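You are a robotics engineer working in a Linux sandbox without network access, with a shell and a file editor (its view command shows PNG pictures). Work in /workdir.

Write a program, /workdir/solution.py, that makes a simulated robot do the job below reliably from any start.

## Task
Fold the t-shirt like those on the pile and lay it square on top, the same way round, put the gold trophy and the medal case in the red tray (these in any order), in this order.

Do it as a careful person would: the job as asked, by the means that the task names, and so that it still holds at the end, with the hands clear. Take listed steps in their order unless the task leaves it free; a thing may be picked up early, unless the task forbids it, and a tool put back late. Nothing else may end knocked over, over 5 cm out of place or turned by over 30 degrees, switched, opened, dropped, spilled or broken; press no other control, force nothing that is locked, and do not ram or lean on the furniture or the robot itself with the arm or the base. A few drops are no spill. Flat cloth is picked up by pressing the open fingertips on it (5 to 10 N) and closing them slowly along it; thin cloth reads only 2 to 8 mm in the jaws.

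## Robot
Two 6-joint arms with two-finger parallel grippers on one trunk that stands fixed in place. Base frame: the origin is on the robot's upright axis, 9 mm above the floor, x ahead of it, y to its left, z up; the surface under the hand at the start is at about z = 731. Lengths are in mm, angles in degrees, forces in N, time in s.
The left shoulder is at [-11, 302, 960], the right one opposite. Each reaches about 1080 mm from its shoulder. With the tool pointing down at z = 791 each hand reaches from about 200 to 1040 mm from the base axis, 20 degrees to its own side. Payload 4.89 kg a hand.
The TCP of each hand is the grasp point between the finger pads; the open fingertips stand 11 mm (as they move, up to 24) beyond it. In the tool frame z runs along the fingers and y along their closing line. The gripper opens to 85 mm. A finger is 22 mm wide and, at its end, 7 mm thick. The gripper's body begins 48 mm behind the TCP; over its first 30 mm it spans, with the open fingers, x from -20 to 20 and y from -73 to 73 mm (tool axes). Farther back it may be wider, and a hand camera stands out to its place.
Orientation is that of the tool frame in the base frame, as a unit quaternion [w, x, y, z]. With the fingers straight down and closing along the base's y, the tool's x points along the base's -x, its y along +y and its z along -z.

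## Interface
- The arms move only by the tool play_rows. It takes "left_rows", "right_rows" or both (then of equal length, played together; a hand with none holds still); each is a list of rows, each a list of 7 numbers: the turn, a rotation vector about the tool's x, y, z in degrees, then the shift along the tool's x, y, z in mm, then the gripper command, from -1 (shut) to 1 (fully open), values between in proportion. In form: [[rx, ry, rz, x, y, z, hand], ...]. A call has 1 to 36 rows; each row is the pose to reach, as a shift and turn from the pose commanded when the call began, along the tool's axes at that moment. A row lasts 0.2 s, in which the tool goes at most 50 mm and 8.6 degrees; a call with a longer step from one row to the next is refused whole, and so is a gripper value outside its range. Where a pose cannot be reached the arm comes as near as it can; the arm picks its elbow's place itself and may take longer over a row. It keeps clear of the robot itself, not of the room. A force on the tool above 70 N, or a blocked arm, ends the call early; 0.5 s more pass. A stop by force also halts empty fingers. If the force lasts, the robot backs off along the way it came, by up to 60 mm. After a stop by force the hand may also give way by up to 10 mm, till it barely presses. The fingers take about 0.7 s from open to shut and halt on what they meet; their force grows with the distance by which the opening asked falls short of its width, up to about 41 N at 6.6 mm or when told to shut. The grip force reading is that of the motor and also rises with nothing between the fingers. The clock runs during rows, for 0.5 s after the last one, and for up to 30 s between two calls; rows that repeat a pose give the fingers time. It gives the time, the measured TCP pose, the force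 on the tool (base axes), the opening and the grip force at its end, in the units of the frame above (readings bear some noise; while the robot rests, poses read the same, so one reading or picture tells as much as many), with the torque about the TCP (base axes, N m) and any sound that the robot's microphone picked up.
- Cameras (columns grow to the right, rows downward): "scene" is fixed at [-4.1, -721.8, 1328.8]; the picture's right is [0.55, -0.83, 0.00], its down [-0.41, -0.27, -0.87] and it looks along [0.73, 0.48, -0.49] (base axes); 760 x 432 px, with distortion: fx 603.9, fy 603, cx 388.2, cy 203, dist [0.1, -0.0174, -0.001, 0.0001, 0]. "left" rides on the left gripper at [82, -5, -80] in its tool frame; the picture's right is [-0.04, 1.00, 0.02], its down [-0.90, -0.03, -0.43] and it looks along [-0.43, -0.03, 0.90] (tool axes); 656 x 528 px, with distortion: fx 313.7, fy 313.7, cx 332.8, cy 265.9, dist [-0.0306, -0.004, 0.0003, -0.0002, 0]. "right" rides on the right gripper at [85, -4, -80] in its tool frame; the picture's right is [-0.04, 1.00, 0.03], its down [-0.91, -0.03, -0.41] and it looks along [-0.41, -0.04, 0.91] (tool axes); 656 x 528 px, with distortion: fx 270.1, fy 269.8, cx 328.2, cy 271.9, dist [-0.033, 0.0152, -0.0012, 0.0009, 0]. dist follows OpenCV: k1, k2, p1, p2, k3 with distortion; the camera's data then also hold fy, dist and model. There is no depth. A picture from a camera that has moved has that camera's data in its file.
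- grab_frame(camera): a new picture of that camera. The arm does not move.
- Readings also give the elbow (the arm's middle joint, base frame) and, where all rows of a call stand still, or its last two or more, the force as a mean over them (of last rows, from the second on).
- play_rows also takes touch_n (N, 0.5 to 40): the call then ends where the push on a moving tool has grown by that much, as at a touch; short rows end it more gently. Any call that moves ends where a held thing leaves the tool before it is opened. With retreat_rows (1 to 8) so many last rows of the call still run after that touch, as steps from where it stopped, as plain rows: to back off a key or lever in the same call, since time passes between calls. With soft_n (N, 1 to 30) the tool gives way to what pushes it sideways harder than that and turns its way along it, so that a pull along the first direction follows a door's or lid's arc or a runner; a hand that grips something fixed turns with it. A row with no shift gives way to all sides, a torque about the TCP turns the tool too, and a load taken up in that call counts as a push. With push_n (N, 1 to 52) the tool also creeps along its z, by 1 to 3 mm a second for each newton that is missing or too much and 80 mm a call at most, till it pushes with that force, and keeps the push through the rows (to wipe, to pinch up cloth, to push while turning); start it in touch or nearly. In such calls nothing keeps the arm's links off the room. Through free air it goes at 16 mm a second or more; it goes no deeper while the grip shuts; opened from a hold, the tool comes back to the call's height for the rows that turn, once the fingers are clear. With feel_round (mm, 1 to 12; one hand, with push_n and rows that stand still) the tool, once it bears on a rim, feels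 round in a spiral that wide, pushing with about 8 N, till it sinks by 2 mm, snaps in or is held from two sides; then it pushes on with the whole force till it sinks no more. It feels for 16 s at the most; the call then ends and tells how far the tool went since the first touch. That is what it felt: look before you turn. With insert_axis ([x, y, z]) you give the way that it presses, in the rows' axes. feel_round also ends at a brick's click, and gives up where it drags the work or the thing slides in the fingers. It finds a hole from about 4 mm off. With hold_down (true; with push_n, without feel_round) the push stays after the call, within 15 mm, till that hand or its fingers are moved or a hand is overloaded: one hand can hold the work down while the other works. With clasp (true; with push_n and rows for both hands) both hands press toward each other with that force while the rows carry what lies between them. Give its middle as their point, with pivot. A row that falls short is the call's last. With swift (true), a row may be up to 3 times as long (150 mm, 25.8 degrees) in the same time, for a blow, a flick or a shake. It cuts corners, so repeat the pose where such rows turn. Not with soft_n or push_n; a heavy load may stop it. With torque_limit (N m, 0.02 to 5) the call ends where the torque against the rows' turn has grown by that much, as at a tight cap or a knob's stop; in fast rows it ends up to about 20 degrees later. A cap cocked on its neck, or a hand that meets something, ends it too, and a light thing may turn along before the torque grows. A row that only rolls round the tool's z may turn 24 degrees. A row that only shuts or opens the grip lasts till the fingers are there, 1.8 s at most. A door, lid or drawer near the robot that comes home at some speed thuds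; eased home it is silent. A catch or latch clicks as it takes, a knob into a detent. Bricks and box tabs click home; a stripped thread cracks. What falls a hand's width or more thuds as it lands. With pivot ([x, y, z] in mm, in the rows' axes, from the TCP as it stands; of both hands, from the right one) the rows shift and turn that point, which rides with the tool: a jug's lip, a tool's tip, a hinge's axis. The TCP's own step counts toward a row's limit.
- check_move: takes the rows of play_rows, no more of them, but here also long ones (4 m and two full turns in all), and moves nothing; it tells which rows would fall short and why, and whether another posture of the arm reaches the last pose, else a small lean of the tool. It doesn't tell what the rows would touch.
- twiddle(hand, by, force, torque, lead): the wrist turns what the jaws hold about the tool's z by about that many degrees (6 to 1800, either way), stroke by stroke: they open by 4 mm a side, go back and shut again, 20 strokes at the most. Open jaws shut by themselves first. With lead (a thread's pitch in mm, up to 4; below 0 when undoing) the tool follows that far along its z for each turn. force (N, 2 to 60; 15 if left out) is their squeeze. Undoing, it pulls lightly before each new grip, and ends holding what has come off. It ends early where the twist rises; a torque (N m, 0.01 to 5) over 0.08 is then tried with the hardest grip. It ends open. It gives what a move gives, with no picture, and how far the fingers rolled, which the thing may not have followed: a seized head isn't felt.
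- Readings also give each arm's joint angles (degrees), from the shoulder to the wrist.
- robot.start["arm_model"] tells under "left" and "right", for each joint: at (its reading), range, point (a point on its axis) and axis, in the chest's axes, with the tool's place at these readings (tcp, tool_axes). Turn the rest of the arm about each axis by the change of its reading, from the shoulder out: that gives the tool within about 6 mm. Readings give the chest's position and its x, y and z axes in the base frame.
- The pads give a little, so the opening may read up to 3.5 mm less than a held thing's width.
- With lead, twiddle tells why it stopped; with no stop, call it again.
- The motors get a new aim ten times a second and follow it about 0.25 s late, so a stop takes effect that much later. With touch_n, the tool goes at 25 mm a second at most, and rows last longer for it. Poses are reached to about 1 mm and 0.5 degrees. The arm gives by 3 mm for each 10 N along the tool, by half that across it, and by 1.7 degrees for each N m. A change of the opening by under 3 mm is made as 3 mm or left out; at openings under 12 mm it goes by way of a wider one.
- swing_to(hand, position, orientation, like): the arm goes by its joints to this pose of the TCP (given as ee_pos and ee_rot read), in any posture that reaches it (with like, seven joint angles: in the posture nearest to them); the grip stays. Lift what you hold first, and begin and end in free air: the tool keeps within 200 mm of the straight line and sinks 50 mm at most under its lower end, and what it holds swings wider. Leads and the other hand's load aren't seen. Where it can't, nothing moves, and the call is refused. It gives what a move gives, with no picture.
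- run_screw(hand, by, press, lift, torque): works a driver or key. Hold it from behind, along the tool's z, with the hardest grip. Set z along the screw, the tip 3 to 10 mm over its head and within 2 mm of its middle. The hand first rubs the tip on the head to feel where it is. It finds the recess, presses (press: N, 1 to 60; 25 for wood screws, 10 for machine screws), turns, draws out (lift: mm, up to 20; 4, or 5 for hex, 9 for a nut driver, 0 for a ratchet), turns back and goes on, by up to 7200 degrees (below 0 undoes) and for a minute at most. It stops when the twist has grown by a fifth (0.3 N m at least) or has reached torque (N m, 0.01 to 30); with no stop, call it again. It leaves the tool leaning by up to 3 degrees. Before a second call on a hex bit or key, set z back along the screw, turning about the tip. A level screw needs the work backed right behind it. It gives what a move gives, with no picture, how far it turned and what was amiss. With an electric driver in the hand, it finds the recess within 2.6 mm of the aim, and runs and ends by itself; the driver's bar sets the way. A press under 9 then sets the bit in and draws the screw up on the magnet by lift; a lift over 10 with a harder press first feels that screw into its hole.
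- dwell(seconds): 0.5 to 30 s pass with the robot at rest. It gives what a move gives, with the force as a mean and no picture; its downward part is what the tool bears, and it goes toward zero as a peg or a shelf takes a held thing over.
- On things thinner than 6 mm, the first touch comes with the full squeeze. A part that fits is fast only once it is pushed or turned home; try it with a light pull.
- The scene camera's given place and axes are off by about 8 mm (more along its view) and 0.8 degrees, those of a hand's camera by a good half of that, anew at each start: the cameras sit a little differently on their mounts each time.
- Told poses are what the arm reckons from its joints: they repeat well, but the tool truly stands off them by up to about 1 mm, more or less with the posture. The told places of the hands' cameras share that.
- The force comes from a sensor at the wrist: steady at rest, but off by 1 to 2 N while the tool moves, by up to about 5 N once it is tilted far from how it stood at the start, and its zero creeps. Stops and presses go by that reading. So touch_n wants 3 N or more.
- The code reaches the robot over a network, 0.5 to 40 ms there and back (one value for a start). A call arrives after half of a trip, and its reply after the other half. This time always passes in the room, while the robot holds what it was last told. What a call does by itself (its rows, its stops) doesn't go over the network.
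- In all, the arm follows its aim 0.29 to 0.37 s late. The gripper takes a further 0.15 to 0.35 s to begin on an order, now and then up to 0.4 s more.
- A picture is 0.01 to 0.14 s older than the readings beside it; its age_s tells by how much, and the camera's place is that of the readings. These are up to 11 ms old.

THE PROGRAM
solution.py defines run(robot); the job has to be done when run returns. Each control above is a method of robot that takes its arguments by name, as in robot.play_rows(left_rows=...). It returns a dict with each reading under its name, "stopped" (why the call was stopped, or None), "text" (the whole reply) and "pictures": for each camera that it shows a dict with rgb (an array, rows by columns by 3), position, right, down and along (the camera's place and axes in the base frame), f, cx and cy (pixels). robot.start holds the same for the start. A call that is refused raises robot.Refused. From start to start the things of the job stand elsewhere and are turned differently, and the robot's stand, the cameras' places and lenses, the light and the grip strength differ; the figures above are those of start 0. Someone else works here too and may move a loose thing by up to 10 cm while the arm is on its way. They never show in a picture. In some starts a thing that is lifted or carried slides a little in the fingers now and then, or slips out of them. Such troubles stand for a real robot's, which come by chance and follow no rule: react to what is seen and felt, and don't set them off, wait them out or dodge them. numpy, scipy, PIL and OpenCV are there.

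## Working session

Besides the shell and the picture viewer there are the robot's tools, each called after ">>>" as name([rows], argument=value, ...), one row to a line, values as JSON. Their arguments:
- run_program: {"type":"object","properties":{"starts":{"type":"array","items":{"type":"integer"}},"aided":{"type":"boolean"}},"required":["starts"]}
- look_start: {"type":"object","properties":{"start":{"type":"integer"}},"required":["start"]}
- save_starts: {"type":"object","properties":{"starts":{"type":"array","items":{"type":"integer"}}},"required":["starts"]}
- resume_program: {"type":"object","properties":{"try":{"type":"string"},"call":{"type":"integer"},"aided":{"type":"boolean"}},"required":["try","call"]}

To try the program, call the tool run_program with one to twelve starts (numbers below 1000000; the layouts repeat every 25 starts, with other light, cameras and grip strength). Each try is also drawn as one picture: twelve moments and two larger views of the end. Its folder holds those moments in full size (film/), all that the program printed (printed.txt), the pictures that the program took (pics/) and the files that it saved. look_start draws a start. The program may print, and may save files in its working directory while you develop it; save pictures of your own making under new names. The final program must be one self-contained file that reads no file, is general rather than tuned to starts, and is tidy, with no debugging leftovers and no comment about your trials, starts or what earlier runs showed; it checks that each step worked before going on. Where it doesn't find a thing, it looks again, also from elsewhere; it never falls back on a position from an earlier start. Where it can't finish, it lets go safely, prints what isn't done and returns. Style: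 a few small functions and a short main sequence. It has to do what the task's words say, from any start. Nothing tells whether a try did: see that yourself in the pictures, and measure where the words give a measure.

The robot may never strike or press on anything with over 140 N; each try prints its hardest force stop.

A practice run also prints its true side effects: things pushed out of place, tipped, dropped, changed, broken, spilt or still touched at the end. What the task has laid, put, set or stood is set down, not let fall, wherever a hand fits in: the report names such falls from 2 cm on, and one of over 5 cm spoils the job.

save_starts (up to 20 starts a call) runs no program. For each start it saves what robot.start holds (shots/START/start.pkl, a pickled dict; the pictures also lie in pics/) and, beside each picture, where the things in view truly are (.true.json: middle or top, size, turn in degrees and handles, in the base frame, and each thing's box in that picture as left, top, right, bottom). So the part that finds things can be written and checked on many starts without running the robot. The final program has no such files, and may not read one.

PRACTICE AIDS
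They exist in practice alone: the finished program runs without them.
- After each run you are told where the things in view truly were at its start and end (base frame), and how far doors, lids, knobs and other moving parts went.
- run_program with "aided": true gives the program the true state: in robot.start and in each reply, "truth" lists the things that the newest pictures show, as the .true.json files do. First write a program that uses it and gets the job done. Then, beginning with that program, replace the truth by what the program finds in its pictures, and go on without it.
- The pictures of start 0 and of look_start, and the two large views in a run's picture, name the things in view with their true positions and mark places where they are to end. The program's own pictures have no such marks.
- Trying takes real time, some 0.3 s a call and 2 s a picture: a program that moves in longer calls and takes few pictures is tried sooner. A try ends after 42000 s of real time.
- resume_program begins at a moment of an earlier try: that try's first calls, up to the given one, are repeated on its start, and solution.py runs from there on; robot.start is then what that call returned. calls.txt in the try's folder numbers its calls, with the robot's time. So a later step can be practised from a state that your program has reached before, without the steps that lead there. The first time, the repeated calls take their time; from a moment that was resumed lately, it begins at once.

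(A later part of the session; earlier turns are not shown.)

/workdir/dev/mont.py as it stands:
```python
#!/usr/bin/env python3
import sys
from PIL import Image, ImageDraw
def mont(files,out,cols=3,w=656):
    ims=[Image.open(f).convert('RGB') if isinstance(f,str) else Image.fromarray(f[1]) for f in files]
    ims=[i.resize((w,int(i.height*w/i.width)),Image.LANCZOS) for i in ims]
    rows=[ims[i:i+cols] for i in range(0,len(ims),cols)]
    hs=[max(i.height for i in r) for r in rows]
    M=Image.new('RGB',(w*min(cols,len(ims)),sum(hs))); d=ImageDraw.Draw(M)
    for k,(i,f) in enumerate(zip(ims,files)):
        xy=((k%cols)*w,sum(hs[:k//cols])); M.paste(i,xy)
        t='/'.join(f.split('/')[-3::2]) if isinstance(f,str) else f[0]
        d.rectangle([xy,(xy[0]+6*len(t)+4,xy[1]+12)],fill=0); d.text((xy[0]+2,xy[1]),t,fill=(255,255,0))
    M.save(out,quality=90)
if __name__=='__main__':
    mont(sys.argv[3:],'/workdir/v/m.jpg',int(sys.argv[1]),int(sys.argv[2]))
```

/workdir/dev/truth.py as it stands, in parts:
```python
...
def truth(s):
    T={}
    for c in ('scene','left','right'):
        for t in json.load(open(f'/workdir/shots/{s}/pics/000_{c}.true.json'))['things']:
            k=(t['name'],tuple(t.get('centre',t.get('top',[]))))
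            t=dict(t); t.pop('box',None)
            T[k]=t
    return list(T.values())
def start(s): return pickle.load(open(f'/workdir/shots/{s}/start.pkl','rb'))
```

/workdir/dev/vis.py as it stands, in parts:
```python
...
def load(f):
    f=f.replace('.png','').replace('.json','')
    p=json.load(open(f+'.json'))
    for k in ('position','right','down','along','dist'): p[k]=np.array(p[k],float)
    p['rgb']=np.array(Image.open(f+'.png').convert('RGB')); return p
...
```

View /workdir/v/m.jpg

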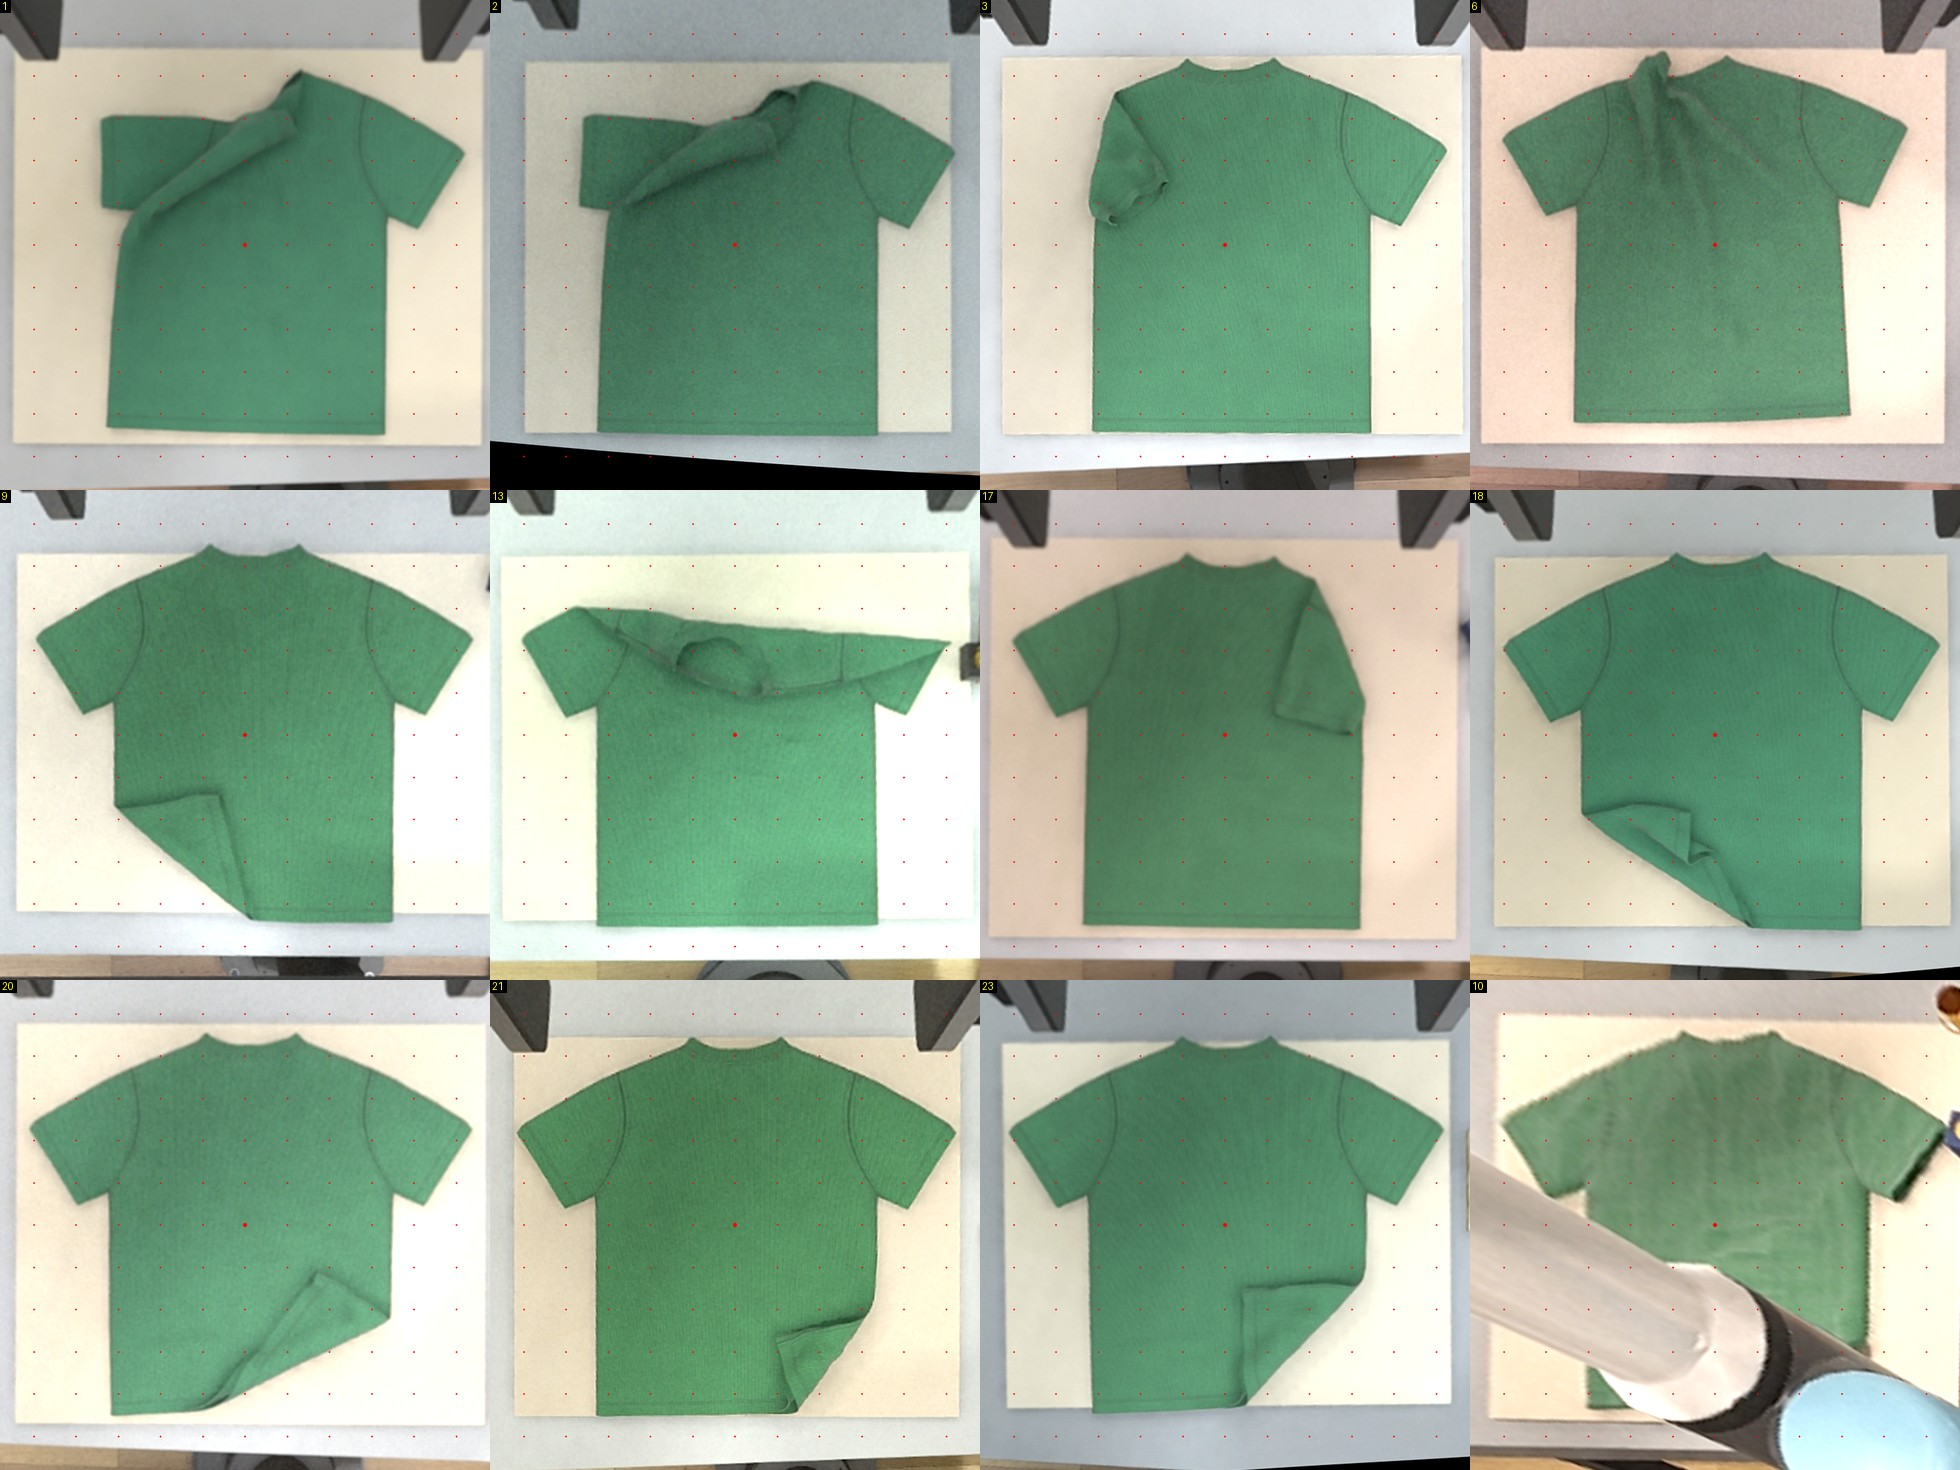

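```bash
cd /workdir/dev; cat > p_vision.py <<'E'

# ---------------------------------------------------------------- seeing

def camera_axes(pic):
    return np.stack([pic["right"], pic["down"], pic["along"]], 1)


def remounted(pic, fix):
    """The picture with its camera shifted (mm) and turned (degrees) along the camera's own axes."""
    axes = camera_axes(pic)
    right, down, along = (axes @ Rot.from_rotvec(fix[3:], degrees=True).as_matrix()).T
    return dict(pic, position=pic["position"] + axes @ fix[:3], right=right, down=down, along=along)


def to_pixels(pic, points):
    x, y, z = np.moveaxis((points - pic["position"]) @ camera_axes(pic), -1, 0)
    x, y = x / np.maximum(z, 1), y / np.maximum(z, 1)
    k1, k2, p1, p2, k3 = pic["dist"]
    r = np.minimum(x * x + y * y, 3.5)
    gain = 1 + r * (k1 + r * (k2 + r * k3))
    return np.stack([pic["cx"] + pic["f"] * (x * gain + 2 * p1 * x * y + p2 * (r + 2 * x * x)),
                     pic["cy"] + pic["fy"] * (y * gain + 2 * p2 * x * y + p1 * (r + 2 * y * y))], -1)


def to_rays(pic, pixels):
    lens = np.array([[pic["f"], 0, pic["cx"]], [0, pic["fy"], pic["cy"]], [0, 0, 1]])
    flat = cv2.undistortPoints(np.array(pixels, float).reshape(-1, 1, 2), lens, np.array(pic["dist"]))
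    return np.c_[flat[:, 0], np.ones(len(flat))] @ camera_axes(pic).T


def to_plane(pic, pixels, z):
    rays = to_rays(pic, pixels)
    reach = (z - pic["position"][2]) / np.minimum(rays[:, 2:], -0.05)
    return (pic["position"] + rays * reach)[:, :2]


def cloth_mask(pic):
    """The green cloth, at twice the picture's resolution."""
    rgb = cv2.resize(cv2.GaussianBlur(pic["rgb"].astype(np.float32), (0, 0), 0.8), None, fx=2, fy=2)
    some = rgb[::8, ::8].reshape(-1, 3)
    pale = some[some.min(1) >= np.percentile(some.min(1), 75)].mean(0) + 1
    r, g, b = np.moveaxis(rgb / pale, -1, 0)
    mask = (g - r > 0.17 * g + 0.02) & (g - b > 0.06 * g + 0.01)
    return cv2.morphologyEx(mask.astype(np.uint8), cv2.MORPH_OPEN, np.ones((3, 3), np.uint8))


def cloth_outlines(pic):
    """The outlines of the larger green patches, in pixels."""
    found = cv2.findContours(cloth_mask(pic), cv2.RETR_EXTERNAL, cv2.CHAIN_APPROX_NONE)[0]
    return [gaussian_filter1d(c[:, 0] / 2 - 0.25, 2, axis=0, mode="wrap")[::2]
            for c in found if cv2.contourArea(c) > 6000]


def nearest_outline(pic, z, point):
    """The outline (pixels) of the green patch that lies at this point of the plane, or close by."""
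    def depth(outline):
        return cv2.pointPolygonTest(np.float32(to_plane(pic, outline, z)), tuple(map(float, point[:2])), True)
    return max((o for o in cloth_outlines(pic) if depth(o) > -150), key=depth, default=None)


def off_line(points, line):
    """The signed distances of points from a closed line that is given as dense points."""
    index = cKDTree(line).query(points)[1]
    along = line[(index + 2) % len(line)] - line[index - 2]
    gap = points - line[index]
    return (gap[:, 0] * along[:, 1] - gap[:, 1] * along[:, 0]) / (np.hypot(*along.T) + 1e-9)


def calibrate(views, z):
    """The board's height and the cameras' mounting errors that make all views of the shirt agree."""
    def unpack(v):
        return z + v[12], {"left": v[:6], "right": v[6:12]}

    def misfit(v, slack):
        height, fixes = unpack(v)
        lines = [to_plane(remounted(pic, fixes[hand]), outline, height + CLOTH) for hand, pic, outline in views]
        gaps = np.concatenate([off_line(line[keep][::4], lines[0]) for line, keep in zip(lines[1:], clear[1:])])
        return np.r_[0.5 * gaps / np.sqrt(1 + (gaps / slack) ** 2), v / ([3, 3, 6, .3, .3, .3] * 2 + [40])]

    clear = [in_clear_view(pic, outline) for _, pic, outline in views]
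    v = np.zeros(13)
    for slack in (10, 3, 1.2):
        v = least_squares(misfit, v, args=(slack,), diff_step=None, x_scale="jac", max_nfev=15).x
    return unpack(v)


def in_clear_view(pic, pixels):
    """Which pixels lie neither at the picture's rim nor at something black, such as a finger."""
    black = cv2.blur(pic["rgb"].max(2), (3, 3)) < 0.4 * np.percentile(pic["rgb"], 85)
    black = cv2.erode(np.uint8(black & (cloth_mask(pic)[::2, ::2] == 0)), np.ones((3, 3), np.uint8))
    black[[0, -1]] = black[:, [0, -1]] = 1
    column, row = np.clip(pixels, 0, None).astype(int).T
    return cv2.dilate(black, np.ones((11, 11), np.uint8))[row, column] == 0
E
cat > p_head.py <<'E'
"""Folds a t-shirt onto its pile, then puts a trophy and a medal case into a tray."""
import cv2
import numpy as np
from scipy.ndimage import gaussian_filter1d, map_coordinates
from scipy.optimize import least_squares
from scipy.spatial import cKDTree
from scipy.spatial.transform import Rotation as Rot

HANDS = ("left", "right")
OPEN = 85.0    # the widest opening of the jaws
TIP = 24.0     # how far the shut fingertips stand beyond the TCP
CLOTH = 3.0    # the height of the flat shirt's outline over the board
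E
cat > t_cal.py <<'E'
from vis import *; from truth import truth; import time
exec(open('p_head.py').read()+open('p_vision.py').read())
for s in [1, 2, 3, 6, 9, 13, 17, 18, 20, 21, 23]:
    T=truth(s); b=[t for t in T if t['name']=='cream folding board'][0]; sh=[t for t in T if t['name']=='green t-shirt'][0]
    fl=sorted(glob.glob(f'../runs/005_start{s}/pics/*left.png'))[1:]; fr=sorted(glob.glob(f'../runs/005_start{s}/pics/*right.png'))[-2:]
    t=time.time()
    V=[(h,p,nearest_outline(p,745,b['centre'])) for h,p in [('left',load(f)) for f in fl]+[('right',load(f)) for f in fr]]
    z,fx=calibrate(V,745)
    lines=[to_plane(remounted(p,fx[h]),o,z+CLOTH) for h,p,o in V]
    e=[np.median(abs(off_line(l,lines[0]))).round(1) for l in lines[1:]]
    print(s,round(z-b['foot_top_z'][1],1),fx['left'].round(1),fx['right'].round(1),*e,cKDTree(lines[0]).query(np.array(sh['own_corners'])[:,:2])[0].round(),round(time.time()-t,1))
    if s==9: np.save('o9.npy',lines[0]-b['centre'][:2]); print(sh['own_corners'],b)
E
python3 t_cal.py
```

```text
1 -4.1 [ 0.3 -1.6 -1.5 -0.1  0.4 -0.2] [ 2.1 -3.7  1.2 -0.4 -0.  -0.5] 0.4 0.5 0.4 0.5 [4. 2. 5. 5.] 1.6
2 -4.1 [ 3.1 -3.3 -0.7 -0.3  0.2 -0.3] [ 3.4  3.5  6.3 -0.5  0.7  0.1] 0.3 3.7 0.4 0.3 [3. 2. 3. 3.] 1.4
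3 -0.7 [ 2.7 -3.  -6.3 -0.3  0.5 -0.1] [ 0.8 -0.9  6.5 -0.2 -0.4 -0.1] 0.6 0.4 0.4 0.4 [ 3.  2. 78.  3.] 1.3
6 -6.3 [-3.4  0.5 -2.5 -0.1  0.3 -0.6] [ 0.4 -3.4  4.  -0.2 -0.2 -0.6] 0.5 0.4 0.3 0.4 [5. 4. 1. 3.] 1.1
9 2.3 [ 4.4 -2.9 -6.7  0.1  0.4  0.2] [ 1.7  1.8  5.9 -0.3  0.3  0.2] 0.4 0.5 0.5 0.7 [ 2. 93.  3.  3.] 1.1
[[231.0, -23.0, 745.0], [384.0, 182.0, 764.0], [580.0, 392.0, 746.0], [577.0, -112.0, 746.0]] {'name': 'cream folding board', 'centre': [458.0, 141.0, 741.0], 'size': [570.0, 431.0, 6.0], 'yaw': -90.0, 'tilt': 0, 'foot_top_z': [738.0, 744.0]}
13 -2.9 [-1.5 -3.  -3.5 -0.4  0.4 -0.2] [-1.5 -3.8  1.5 -0.   0.2 -0.6] 0.3 1.2 0.5 0.4 [2. 2. 2. 2.] 1.3
17 2.6 [-4.5  1.9 -9.7 -0.5  0.3 -0.2] [ 6.4 -2.1  8.6  0.3 -0.1  0.4] 0.4 0.8 0.8 0.9 [  5.   5.   1. 103.] 1.2
18 -3.8 [ 3.1 -1.6  0.3 -0.9  0.4  0.2] [ 7.5  2.4  1.3 -0.   0.3  0.5] 0.3 0.4 0.4 0.5 [ 2. 73.  0.  0.] 1.0
20 -1.4 [ 2.3 -4.5  5.7 -0.1  0.4  0.3] [-1.5  0.4 -8.3 -0.4 -0.2 -0.3] 0.6 0.4 0.5 0.5 [86.  4.  3.  4.] 1.2
21 4.3 [-3.1  2.5 -4.7  0.   0.5 -0.2] [ 2.3 -3.1  1.6  0.4 -0.1  0.1] 0.5 0.6 0.4 0.3 [68.  4.  2.  3.] 1.2
23 -5.7 [ 2.7 -0.3 -1.5  0.1  0.2 -0.1] [ 0.3 -3.  -1.4 -0.5  0.1 -0.2] 0.4 0.5 0.4 0.3 [93.  3.  1.  2.] 1.2
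```

```bash
cd /workdir/dev; python3 - <<'E'
s=open('p_vision.py').read()
a=s.index('def calibrate'); b=s.index('def in_clear_view')
s=s[:a]+'''def calibrate(views, z, doubt):
    """The board's height and the cameras' mounting errors that make all views of the shirt agree."""
    def unpack(v):
        return z + v[12], {"left": v[:6], "right": v[6:12]}

    def misfit(v, slack):
        height, fixes = unpack(v)
        lines = [to_plane(remounted(pic, fixes[hand]), outline, height + CLOTH) for hand, pic, outline in views]
        gaps = np.concatenate([off_line(line[keep][::4], lines[0]) for line, keep in zip(lines[1:], clear[1:])])
        return np.r_[0.5 * gaps / np.sqrt(1 + (gaps / slack) ** 2), v / ([3, 3, 6, .3, .3, .3] * 2 + [doubt])]

    clear = [in_clear_view(pic, outline) for _, pic, outline in views]
    v = np.zeros(13)
    for slack in (10, 3, 1.2):
        v = least_squares(misfit, v, args=(slack,), x_scale="jac", max_nfev=15).x
    return unpack(v)


'''+s[b:]
a=s.index('def cloth_outlines'); b=s.index('def nearest_outline')
s=s[:a]+'''def cloth_outlines(pic):
    """The outlines of the larger green patches, in pixels."""
    found = cv2.findContours(cloth_mask(pic), cv2.RETR_EXTERNAL, cv2.CHAIN_APPROX_NONE)[0]
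    return [sharpened(pic, gaussian_filter1d(c[:, 0] / 2 - 0.25, 3, axis=0, mode="wrap")[::2])
            for c in found if cv2.contourArea(c) > 6000]


def sharpened(pic, outline):
    """The outline, moved to where the picture's red rises most steeply from the cloth outward."""
    along = np.roll(outline, -2, 0) - np.roll(outline, 2, 0)
    out = along[:, ::-1] * [-1, 1] / (np.hypot(*along.T)[:, None] + 1e-9)
    steps = np.arange(-3, 3.1, 0.5)
    spots = outline[:, None] + out[:, None] * steps[:, None]
    red = map_coordinates(pic["rgb"][..., 0].astype(float), spots.T[::-1], order=1, mode="nearest").T
    rise = np.clip(np.gradient(red, axis=1), 0, None) ** 3 + 1
    return outline + out * gaussian_filter1d(rise @ steps / rise.sum(1), 1, mode="wrap")[:, None]


'''+s[b:]
s=s.replace("np.clip(pixels, 0, None).astype(int).T","np.clip(pixels, 0, np.array(black.shape[::-1]) - 1).astype(int).T")
open('p_vision.py','w').write(s)
E
sed -i 's/z,fx=calibrate(V,745)/z0=calibrate(V,745,40)[0]; z,fx=calibrate(V,b["foot_top_z"][1],.05)/; s/round(z-b/round(z0-b/; s/; print(sh.*//' t_cal.py; python3 t_cal.py; python3 -c "
import numpy as np,cv2
o=np.load('o9.npy'); print(cv2.approxPolyDP(np.float32(o),1.5,True)[:,0].round().astype(int).tolist())"
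```

```text
1 -4.8 [ 1.2  0.1 -5.7 -0.   0.2 -0.3] [ 1.9 -1.5 -2.6 -0.3  0.  -0.6] 0.4 0.4 0.3 0.5 [2. 0. 3. 3.] 2.5
2 -4.4 [ 4.7 -1.9 -3.8 -0.3  0.1 -0.4] [ 3.6  5.6  3.1 -0.4  0.7 -0. ] 0.3 3.0 0.3 0.3 [2. 0. 1. 2.] 2.4
3 -1.5 [ 4.2 -2.  -7.2 -0.2  0.4 -0.1] [ 0.5  0.3  6.  -0.1 -0.3 -0.1] 0.4 0.4 0.3 0.3 [ 1.  1. 79.  1.] 2.0
6 -6.4 [-2.   2.7 -8.   0.   0.1 -0.7] [-0.1 -0.8 -2.4 -0.1 -0.2 -0.7] 0.4 0.4 0.2 0.3 [3. 2. 0. 1.] 2.3
9 3.6 [ 5.3 -1.9 -4.5  0.3  0.3  0.3] [ 0.5  0.6  8.2 -0.2  0.3  0.3] 0.3 0.4 0.3 0.6 [ 1. 95.  1.  2.] 2.7
13 -3.0 [-0.5 -2.4 -5.3 -0.4  0.3 -0.2] [-1.6 -2.  -1.4  0.1  0.2 -0.5] 0.3 1.0 0.4 0.3 [1. 1. 1. 1.] 2.7
17 -0.2 [-3.1  3.1 -7.7 -0.3  0.1 -0.1] [ 4.4 -1.9  9.1  0.4  0.1  0.1] 0.3 0.7 0.3 0.4 [  1.   2.   2. 105.] 2.5
18 -3.6 [ 3.7  0.4 -2.6 -0.8  0.3  0.1] [ 6.7  4.4 -1.9  0.   0.4  0.4] 0.2 0.3 0.4 0.5 [ 1. 74.  2.  1.] 2.1
20 -2.1 [ 4.2 -3.3  4.2 -0.   0.2  0.2] [ -2.3   2.2 -10.4  -0.3  -0.1  -0.4] 0.4 0.3 0.3 0.3 [88.  1.  1.  1.] 2.4
21 3.7 [-2.   2.7 -0.4  0.2  0.3 -0.1] [ 2.5 -3.3  5.9  0.6 -0.1  0.2] 0.4 0.5 0.3 0.4 [70.  1.  1.  1.] 2.3
23 -6.4 [ 4.   2.5 -6.4  0.2  0.  -0.1] [ 0.3 -0.2 -6.7 -0.4  0.1 -0.3] 0.3 0.5 0.3 0.3 [95.  2.  1.  1.] 2.1
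[[-226, -165], [29, -169], [31, -173], [19, -199], [20, -207], [102, -259], [108, -261], [117, -253], [165, -175], [210, -70], [220, -57], [208, -12], [211, 24], [222, 49], [209, 68], [170, 166], [124, 247], [116, 256], [107, 257], [23, 204], [22, 199], [34, 170], [33, 167], [-89, 165], [-132, 119], [-202, 35], [-224, 5], [-226, 0], [-229, -75], [-229, -159]]
```

```bash
cd /workdir/dev; cat > p_motion.py <<'E'

# ---------------------------------------------------------------- moving

class Trouble(Exception):
    """A step that could not be done."""


Pose = namedtuple("Pose", "tip rot gap")    # the shut fingertips' place, the tool's turn, the opening


class Frame:
    """A level frame: an origin in the base frame and a turn about the upright."""

    def __init__(self, origin, yaw):
        self.origin, self.yaw = np.array(origin, float), yaw
        self.turn = Rot.from_euler("z", yaw, degrees=True)

    def point(self, x, y, z=0.0):
        return self.origin + self.turn.apply([x, y, z])

    def local(self, points):
        return (np.asarray(points)[..., :2] - self.origin[:2]) @ self.turn.as_matrix()[:2, :2]

    def moved(self, x, y, yaw=0.0, z=0.0):
        return Frame(self.point(x, y, z), self.yaw + yaw)

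    def pose(self, x, y, z, gap, yaw=0.0, lean=(0.0, 0.0)):
        """Fingers down at this point; the wrist leans toward the level vector lean, in degrees."""
        tilt = Rot.from_rotvec([-lean[1], lean[0], 0], degrees=True)
        return Pose(self.point(x, y, z), self.turn * tilt * Rot.from_euler("yz", [180, yaw], degrees=True), gap)


def tcp(pose):
    return pose.tip - pose.rot.apply([0, 0, TIP])


def between(a, b, share):
    turn = Rot.from_rotvec((a.rot.inv() * b.rot).as_rotvec() * share)
    return Pose(a.tip + (b.tip - a.tip) * share, a.rot * turn, a.gap + (b.gap - a.gap) * share)


def raised(pose, by):
    return pose._replace(tip=pose.tip + [0, 0, by])


class Rig:
    """The robot, driven by fingertip poses in the base frame."""

    def __init__(self, robot):
        self.robot, self.state = robot, robot.start
        self.gap = {hand: self.opening(hand) for hand in HANDS}
        self.fix = {hand: np.zeros(6) for hand in HANDS}
        self.base = {hand: np.add(robot.start["arm_model"][hand]["point"][0], robot.start["chest position"])
                     for hand in HANDS}

    def opening(self, hand):
        return self.state[hand + "_opening"]

    def pose(self, hand):
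        rot = Rot.from_quat(np.roll(self.state[hand + "_ee_rot"], -1))
        return Pose(self.state[hand + "_ee_pos"] + rot.apply([0, 0, TIP]), rot, self.gap[hand])

    def picture(self, hand):
        return remounted(self.robot.grab_frame(camera=hand)["pictures"][hand], self.fix[hand])

    def overreach(self, hand, pose):
        """By how much the upper arm and the forearm are too short for this pose."""
        along = pose.rot.apply([0, 0, 1])
        wrist = tcp(pose) - WRIST[2] * along - self.base[hand]
        offset = WRIST[0] * np.sign(self.base[hand][1])
        heading = np.arctan2(wrist[1], wrist[0]) + np.arcsin(np.clip(offset / np.hypot(*wrist[:2]), -1, 1))
        across = np.array([-np.sin(heading), np.cos(heading), 0])
        link = np.cross(along, across)
        return np.linalg.norm(wrist + offset * across - WRIST[1] * link / np.linalg.norm(link)) - ARM

    def in_reach(self, hand, pose, level=False):
        """The pose, leant toward the arm as far as its reach needs; with level, both fingertips stay level."""
        axis = np.cross([0, 0, 1], self.base[hand] - pose.tip)
        if level:
            closing = pose.rot.apply([0, 1, 0])
            axis = closing * np.sign(closing @ axis)
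        for lean in range(0, 46):
            leant = pose._replace(rot=Rot.from_rotvec(axis / np.linalg.norm(axis) * lean, degrees=True) * pose.rot)
            if self.overreach(hand, leant) < 0:
                break
        return leant

    def rows(self, hand, poses):
        now = self.pose(hand)
        back = now.rot.inv()
        return [np.r_[(back * p.rot).as_rotvec(degrees=True), back.apply(tcp(p) - tcp(now)),
                      np.clip(2 * p.gap / OPEN - 1, -1, 1)].tolist() for p in poses]

    def move(self, ways, step=46.0, **how):
        """Takes the hands through their poses together, a row or more for each. Tells why it stopped early."""
        paths = {hand: [self.pose(hand)] for hand in ways}
        for aims in zip(*ways.values()):
            legs = {hand: (paths[hand][-1], self.in_reach(hand, aim)) for hand, aim in zip(ways, aims)}
            count = 1 + int(max(max(np.linalg.norm(tcp(a) - tcp(b)) / step, np.linalg.norm(a.tip - b.tip) / step,
                                    np.degrees((a.rot.inv() * b.rot).magnitude()) / 8) for a, b in legs.values()))
            for hand, (a, b) in legs.items():
                paths[hand] += [between(a, b, (i + 1) / count) for i in range(count)]
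        for first in range(1, len(paths[hand]), 36):
            rows = {hand + "_rows": self.rows(hand, path[first:first + 36]) for hand, path in paths.items()}
            self.state = self.robot.play_rows(**rows, **how)
            self.gap.update({hand: path[first:first + 36][-1].gap for hand, path in paths.items()})
            if self.state["stopped"]:
                break
        return self.state["stopped"]
E
cat > p_head.py <<'E'
"""Folds a t-shirt onto its pile, then puts a trophy and a medal case into a tray."""
from collections import namedtuple

import cv2
import numpy as np
from scipy.ndimage import gaussian_filter1d, map_coordinates
from scipy.optimize import least_squares
from scipy.spatial import cKDTree
from scipy.spatial.transform import Rotation as Rot

HANDS = ("left", "right")
OPEN = 85.0                      # the widest opening of the jaws
TIP = 24.0                       # how far the shut fingertips stand beyond the TCP
ARM = 800.0                      # the usable stretch of upper arm and forearm
WRIST = (133.0, 100.0, 242.0)    # the wrist's three links, out to the TCP
CLOTH = 3.0                      # the height of the flat shirt's outline over the board

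# Half the outline of a spread t-shirt, from the hem's middle to the neck; x runs toward the neck.
HALF_SHIRT = np.array([(-227, 0), (-227, 167), (32, 169), (21, 204), (110, 259), (167, 171), (210, 69),
                       (223, 52), (211, 24), (208, 0)], float)
E
cat > p_shape.py <<'E'

# ---------------------------------------------------------------- the shirt's shape

def dense(corners, spacing=3.0):
    """Evenly spaced points along a closed line."""
    ring = np.r_[corners, corners[:1]]
    run = np.r_[0, np.cumsum(np.hypot(*np.diff(ring, axis=0).T))]
    return np.stack([np.interp(np.arange(0, run[-1], spacing), run, c) for c in ring.T], 1)


SHIRT = dense(np.r_[HALF_SHIRT, HALF_SHIRT[-2:0:-1] * [1, -1]], 6.0)


def fit_shirt(outline, guesses, pattern=SHIRT):
    """The frame and scale that lay most of the pattern on the outline, and each pattern point's miss."""
    tree = cKDTree(dense(outline, 1.0))

    def misses(v):
        return tree.query(v[:2] + pattern * v[3] @ Frame([0, 0, 0], v[2]).turn.as_matrix()[:2, :2].T)[0]

    def settle(guess):
        v = np.r_[guess.origin[:2], guess.yaw, 1.0]
        for slack in (20, 6, 3):
            v = least_squares(lambda v: np.r_[misses(v), np.full(40, (v[3] - 1) * 10 * slack)], v, loss="cauchy",
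                              f_scale=slack, x_scale=[1, 1, 0.3, 0.005], max_nfev=20).x
        return v

    v = max(map(settle, guesses), key=lambda v: np.mean(misses(v) < 4))
    return Frame([*v[:2], guesses[0].origin[2]], v[2]), v[3], misses(v)


def fit_box(outline, guess):
    """The middle frame and the half sizes of a roughly oblong outline, turned about as guess is."""
    points = dense(outline)
    chords = np.roll(points, -12, 0) - points
    angles, yaw = np.degrees(np.arctan2(chords[:, 1], chords[:, 0])), guess.yaw
    yaw += np.degrees(np.angle(np.exp(4j * np.radians(angles - yaw)).sum())) / 4
    for slack in (12, 8, 8):
        off = (angles - yaw + 45) % 90 - 45
        yaw += np.average(off, weights=np.exp(-(off / slack) ** 2))
    frame = Frame([*points.mean(0), guess.origin[2]], yaw)
    x, y = frame.local(points).T
    sides = y[abs(x) < 0.35 * np.ptp(x)]
    left, right = np.median(sides[sides > 0]), np.median(sides[sides < 0])
    return frame.moved((x.max() + x.min()) / 2, (left + right) / 2), np.array([np.ptp(x), left - right]) / 2
E
cat > x_common.py <<'E'

def viewpoint(frame, height, yaw=0.0, lean=8.0):
    return frame.moved(0, 0, yaw).pose(70 - (height + 114) * np.tan(np.radians(16 - lean)), 0, height, OPEN, 0, (lean, 0))

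def pinch(rig, grips, gap=46.0, z=6.0, force=7.0):
    """grips: hand -> (Frame at the inner finger, x outward; tool yaw in it)"""
    ready = {h: rig.in_reach(h, f.pose(gap / 2, 0, z, gap, yaw), level=True) for h, (f, yaw) in grips.items()}
    rig.move({h: [raised(p, 90), raised(p, 15), p] for h, p in ready.items()})
    shut = np.clip((np.arange(12) - 3) / 6, 0, 1)
    rig.move({h: [Pose(rig.pose(h).tip - grips[h][0].turn.apply([u * gap / 2, 0, 0]), p.rot, gap * (1 - u)) for u in shut]
              for h, p in ready.items()}, push_n=force)

def let_go(frame, x, z, yaw, lean, gap=22.0):
    way = np.sign(lean)
    return ([frame.pose(x, 0, z + 3, gap, yaw, (lean, 0))] * 3 +
            [frame.pose(x + way * k, 0, z + 3 + dz, gap, yaw, (lean, 0)) for k, dz in ((12, 5), (22, 16), (30, 40), (32, 80))])

def fold_over(rig, grips, spans, z, lean=35.0, high=0.7, n=14):
    ways = {}
    for h, (f, yaw) in grips.items():
        u = np.arange(1, n + 1) / n
        w = 0.75 * (1 - np.cos(np.pi * u)) / 2 + 0.25 * u
        ways[h] = [f.pose(-spans[h] * b, 0, high * spans[h] / 2 * np.sin(np.pi * a) + 2 + (z - 2) * a, 0, yaw, (-lean * a, 0)) for a, b in zip(u, w)]
        ways[h] += let_go(f, -spans[h], z, yaw, -lean)
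    rig.move(ways)

def lookat(rig, W, F, z=CLOTH, height=400):
    ways = {'left': [raised(rig.pose('left'), 60), viewpoint(F, height)], 'right': [raised(rig.pose('right'), 60), viewpoint(W.moved(-130, -444), 260, 0, 12)]}
    for h in HANDS:
        if rig.pose(h).tip[2] > W.origin[2] + 200: ways[h][0] = rig.pose(h)
        ways[h].append(ways[h][-1])
    rig.move(ways)
    pic = rig.picture('left')
    return to_plane(pic, nearest_outline(pic, F.origin[2], F.origin), F.origin[2] + z)

def setup(rig, robot):
    t = [t for t in robot.start['truth'] if t['name'] == 'cream folding board'][0]
    F = Frame([*t['centre'][:2], t['foot_top_z'][1]], t['yaw'] + 90)
    views = []
    def shot(h):
        p = rig.picture(h); views.append((h, p, nearest_outline(p, F.origin[2], F.origin)))
    rig.move({'left': [viewpoint(F, 416)] * 2}); shot('left')
    rig.move({'left': [viewpoint(F, 376, -80)] * 2}); shot('left')
    rig.move({'left': [viewpoint(F.moved(-50, 120), 266, 60)] * 2}); shot('left')
    rig.move({'left': [viewpoint(F.moved(-100, 350), 300)] * 2, 'right': [viewpoint(F.moved(-40, -60), 356, 60, 0)] * 2}); shot('right')
    rig.move({'right': [viewpoint(F.moved(-60, -200), 296, -10, 4)] * 2}); shot('right')
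    _, rig.fix = calibrate(views, F.origin[2], 0.05)
    print('fix', rig.fix)
    return F
E
cat > x_log.py <<'E'

class Logged:
    def __init__(s, robot):
        import sys, time
        sys.stdout = open('log.txt', 'w', buffering=1); np.set_printoptions(precision=1, suppress=True, linewidth=200)
        s.r, s.start, s.Refused, s.n, s.t0, s.time = robot, robot.start, robot.Refused, 0, time.time(), time.time
    def __getattr__(s, name):
        def call(**kw):
            l = getattr(s.r, name)(**kw); s.n += 1
            if name in ('grab_frame', 'check_move'):
                t = [t for t in l.get('truth', []) if t['name'] == 'green t-shirt']
                print(f'#{s.n}', name, kw.get('camera', l['text']), *([t[0]['top_z'], np.array(t[0]['own_corners'], int).tolist()] if t and name == 'grab_frame' else []))
            else:
                odd = [x for x in l['text'].split('\n') if x.split(':')[0].split(' ')[0] not in ('clock', 'chest') and not x.startswith(('left_', 'right_', 'left joints', 'right joints'))]
                print(f"#{s.n} t={l['clock']:.1f}/{s.time()-s.t0:.0f}", *[f'{k}={v}' for k, v in kw.items() if 'rows' not in k],
                      *[f"{h[0]}{np.array(l[h+'_ee_pos'])} F{l[h+'_wrist_force'][2]} o{l[h+'_opening']}" for h in HANDS if h + '_rows' in kw or kw.get('hand') == h], *['!! ' + x for x in odd])
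            return l
        return call
_run = run
def run(robot): _run(Logged(robot))
E
cat > e4.py <<'E'

def carry(rig, grips, src, dst, L, z, flip, lean=25):
    """src: frame at the held edge's middle, x outward; dst: same at the end. """
    ways = {}
    for h, (f, yaw) in grips.items():
        y = src.local(f.origin)[1]; H = L + 12
        P = [src.pose(-0.6 * L * (1 - np.cos(a)), y, H * np.sin(a), 0, yaw) for a in np.pi / 2 * (np.arange(1, 11) / 10) ** 1.3]
        a = src.moved(-0.6 * L, 0); b = dst.moved(-L - 30, 0, 180 * flip)
        dyaw = (b.yaw - a.yaw + 180) % 360 - 180
        top = dst.origin[2] + L - 8 - src.origin[2]
        for u in np.arange(1, 17) / 16:
            w = (1 - np.cos(np.pi * u)) / 2
            o = a.origin + (b.origin - a.origin) * w; o[2] = src.origin[2]
            P.append(Frame(o, a.yaw + dyaw * w).pose(0, y, H + (top - H) * u + 55 * np.sin(np.pi * u) ** .6, 0, yaw))
        g = dst.moved(0, -y if flip else y); yaw2 = yaw + 180 * flip
        P += [g.pose(-L - 15, 0, L - 8, 0, yaw2), g.pose(-L + 5, 0, L - 9, 0, yaw2)]
        for u in np.arange(0, 13) / 12:
            P.append(g.pose((-L + 30) * (1 - .5 * u - .5 * np.sin(np.pi / 2 * u)), 0, z + (L - 12 - z) * (.5 * (1 - u) + .5 * np.cos(np.pi / 2 * u)), 0, yaw2, (lean * u, 0)))
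        ways[h] = P + let_go(g, 0, z, yaw2, lean)
    rig.move({h: w[:26] for h, w in ways.items()})
    rig.robot.grab_frame(camera='scene')
    rig.move({h: w[26:] for h, w in ways.items()})

def edge_grips(E, half, camera_out=True):
    left = 1 if E.turn.apply([0, 1, 0]) @ [0.3, 1, 0] > 0 else -1
    return {'left': (E.moved(0, left * half), -90 * left), 'right': (E.moved(0, -left * half), 90 * left)}

def run(robot):
    rig = Rig(robot); W = F = setup(rig, robot)
    V = {506: 'B1c', 551: 'B0s', 638: 'A2c', 667: 'A1f'}[round(W.origin[0])]; print(V)
    for s in (-1, 1):
        F, k, miss = fit_shirt(lookat(rig, W, F), [F], SHIRT if s < 0 else SHIRT[SHIRT[:, 1] > -55]); print('fit', W.local(F.origin), F.yaw - W.yaw, k, np.mean(miss < 4))
        if s < 0:
            pic = rig.picture('right'); G = W.moved(-130, -444, 0, 41)
            pile, ph = fit_box(to_plane(pic, nearest_outline(pic, G.origin[2], G.origin), G.origin[2] - 10), G); print('pile', pile.origin, pile.yaw, ph * 2)
        grips = {'left': (F.moved(108, s * 226, s * 90), -s * 90), 'right': (F.moved(-203, s * 139, s * 90), -s * 90)}
        pinch(rig, grips)
        fold_over(rig, grips, {'left': 2 * (226 - 92) - 5, 'right': 2 * (139 - 92) - 5}, 12 if s < 0 else 15)
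    S, half = fit_box(lookat(rig, W, F, 6), F); print('strip', W.local(S.origin), S.yaw - W.yaw, half * 2)
    if V[0] == 'A':
        grips = edge_grips(S.moved(half[0] - 48, 0), 72); span = 2 * half[0] - 96 + 8
    else:
        grips = edge_grips(S.moved(-half[0] + 32, 0, 180), 72); span = 2 * half[0] - 64 - 30
    pinch(rig, grips, gap=50, z=10)
    fold_over(rig, grips, dict.fromkeys(HANDS, span), 22, n=18)
    P = S.moved(-110, 0, 180) if V[0] == 'A' else S.moved(110, 0)
    P, half = fit_box(lookat(rig, W, Frame(P.origin, W.yaw), 12, 280), P); print('pack', W.local(P.origin), P.yaw - W.yaw, half * 2)
    robot.grab_frame(camera='scene')
    if V[1] == '1':
        C = Frame(P.origin, P.yaw if V[0] == 'B' else P.yaw - 180)
        rig.move({'left': [C.pose(0, 0, 100, 85, 70), C.pose(0, 0, 15, 85, 70)]})
        rig.move({'left': [rig.pose('left')] * 7}, push_n=3)
        z = rig.pose('left').tip[2] - C.origin[2]
        rig.move({'left': [C.pose(0, 0, z, 85, a) for a in (-20, -110)]}, push_n=3)
        rig.move({'left': [raised(rig.pose('left'), 60)]}, step=20)
    if V[1] == '2':
        C = Frame(P.origin, P.yaw if V[0] == 'B' else P.yaw - 180)
        two = lambda a, z: {'left': C.moved(0, 0, a).pose(0, 72, z['left'], 85, -90), 'right': C.moved(0, 0, a).pose(0, -72, z['right'], 85, 90)}
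        go = lambda L, **k: rig.move({h: [p[h] for p in L] for h in HANDS}, **k)
        go([two(0, dict.fromkeys(HANDS, 150)), two(45, dict.fromkeys(HANDS, 130)), two(90, dict.fromkeys(HANDS, 100)), two(90, dict.fromkeys(HANDS, 15))])
        rig.move({h: [rig.pose(h)] * 7 for h in HANDS}, push_n=3)
        z = {h: rig.pose(h).tip[2] - C.origin[2] for h in HANDS}
        go([two(a, z) for a in np.linspace(90, -90, 25)[1:]], push_n=3)
        rig.move({h: [raised(rig.pose(h), 60)] for h in HANDS}, step=20)
    if V[1] != '0':
        P, half = fit_box(lookat(rig, W, Frame(P.origin, W.yaw), 12, 280), P.moved(0, 0, 180)); print('pack', W.local(P.origin), P.yaw - W.yaw, half * 2)
    if V[2] == 'c':
        E = P.moved(half[0] - 50, 0); grips = edge_grips(E, 72); D = pile.moved(half[0] - 50, 0); L = 2 * half[0] - 50
    elif V[2] == 'f':
        E = P.moved(-half[0] + 30, 0, 180); grips = edge_grips(E, 72); D = pile.moved(-half[0] + 30, 0, 180); L = 2 * half[0] - 30
    else:
        E = P.moved(-14, half[1] - 30, 90); grips = edge_grips(E, 76); D = pile.moved(-14, -half[1] + 30, -90); L = 2 * half[1] - 30
    pinch(rig, grips, gap=56, z=16)
    carry(rig, grips, E, D, L, 12, V[0] == 'B')
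    rig.move({'left': [raised(rig.pose('left'), 60), viewpoint(W, 300)], 'right': [raised(rig.pose('right'), 60), viewpoint(pile, 220, 0, 15)]})
    rig.picture('right'); robot.grab_frame(camera='scene')
E
cat p_head.py p_motion.py p_vision.py p_shape.py x_common.py e4.py x_log.py > ../solution.py; python3 -c "
import time
exec(open('../solution.py').read())
o=np.load('o9.npy'); t=time.time(); F,k,m=fit_shirt(o,[Frame([20,10,0],10)]); print(F.origin,F.yaw,k,np.mean(m<4),time.time()-t)"
```

```text
[ 0.24928594 -0.72319552  0.        ] -0.5830372719849105 1.0007004963818713 0.8292682926829268 0.04371762275695801
```

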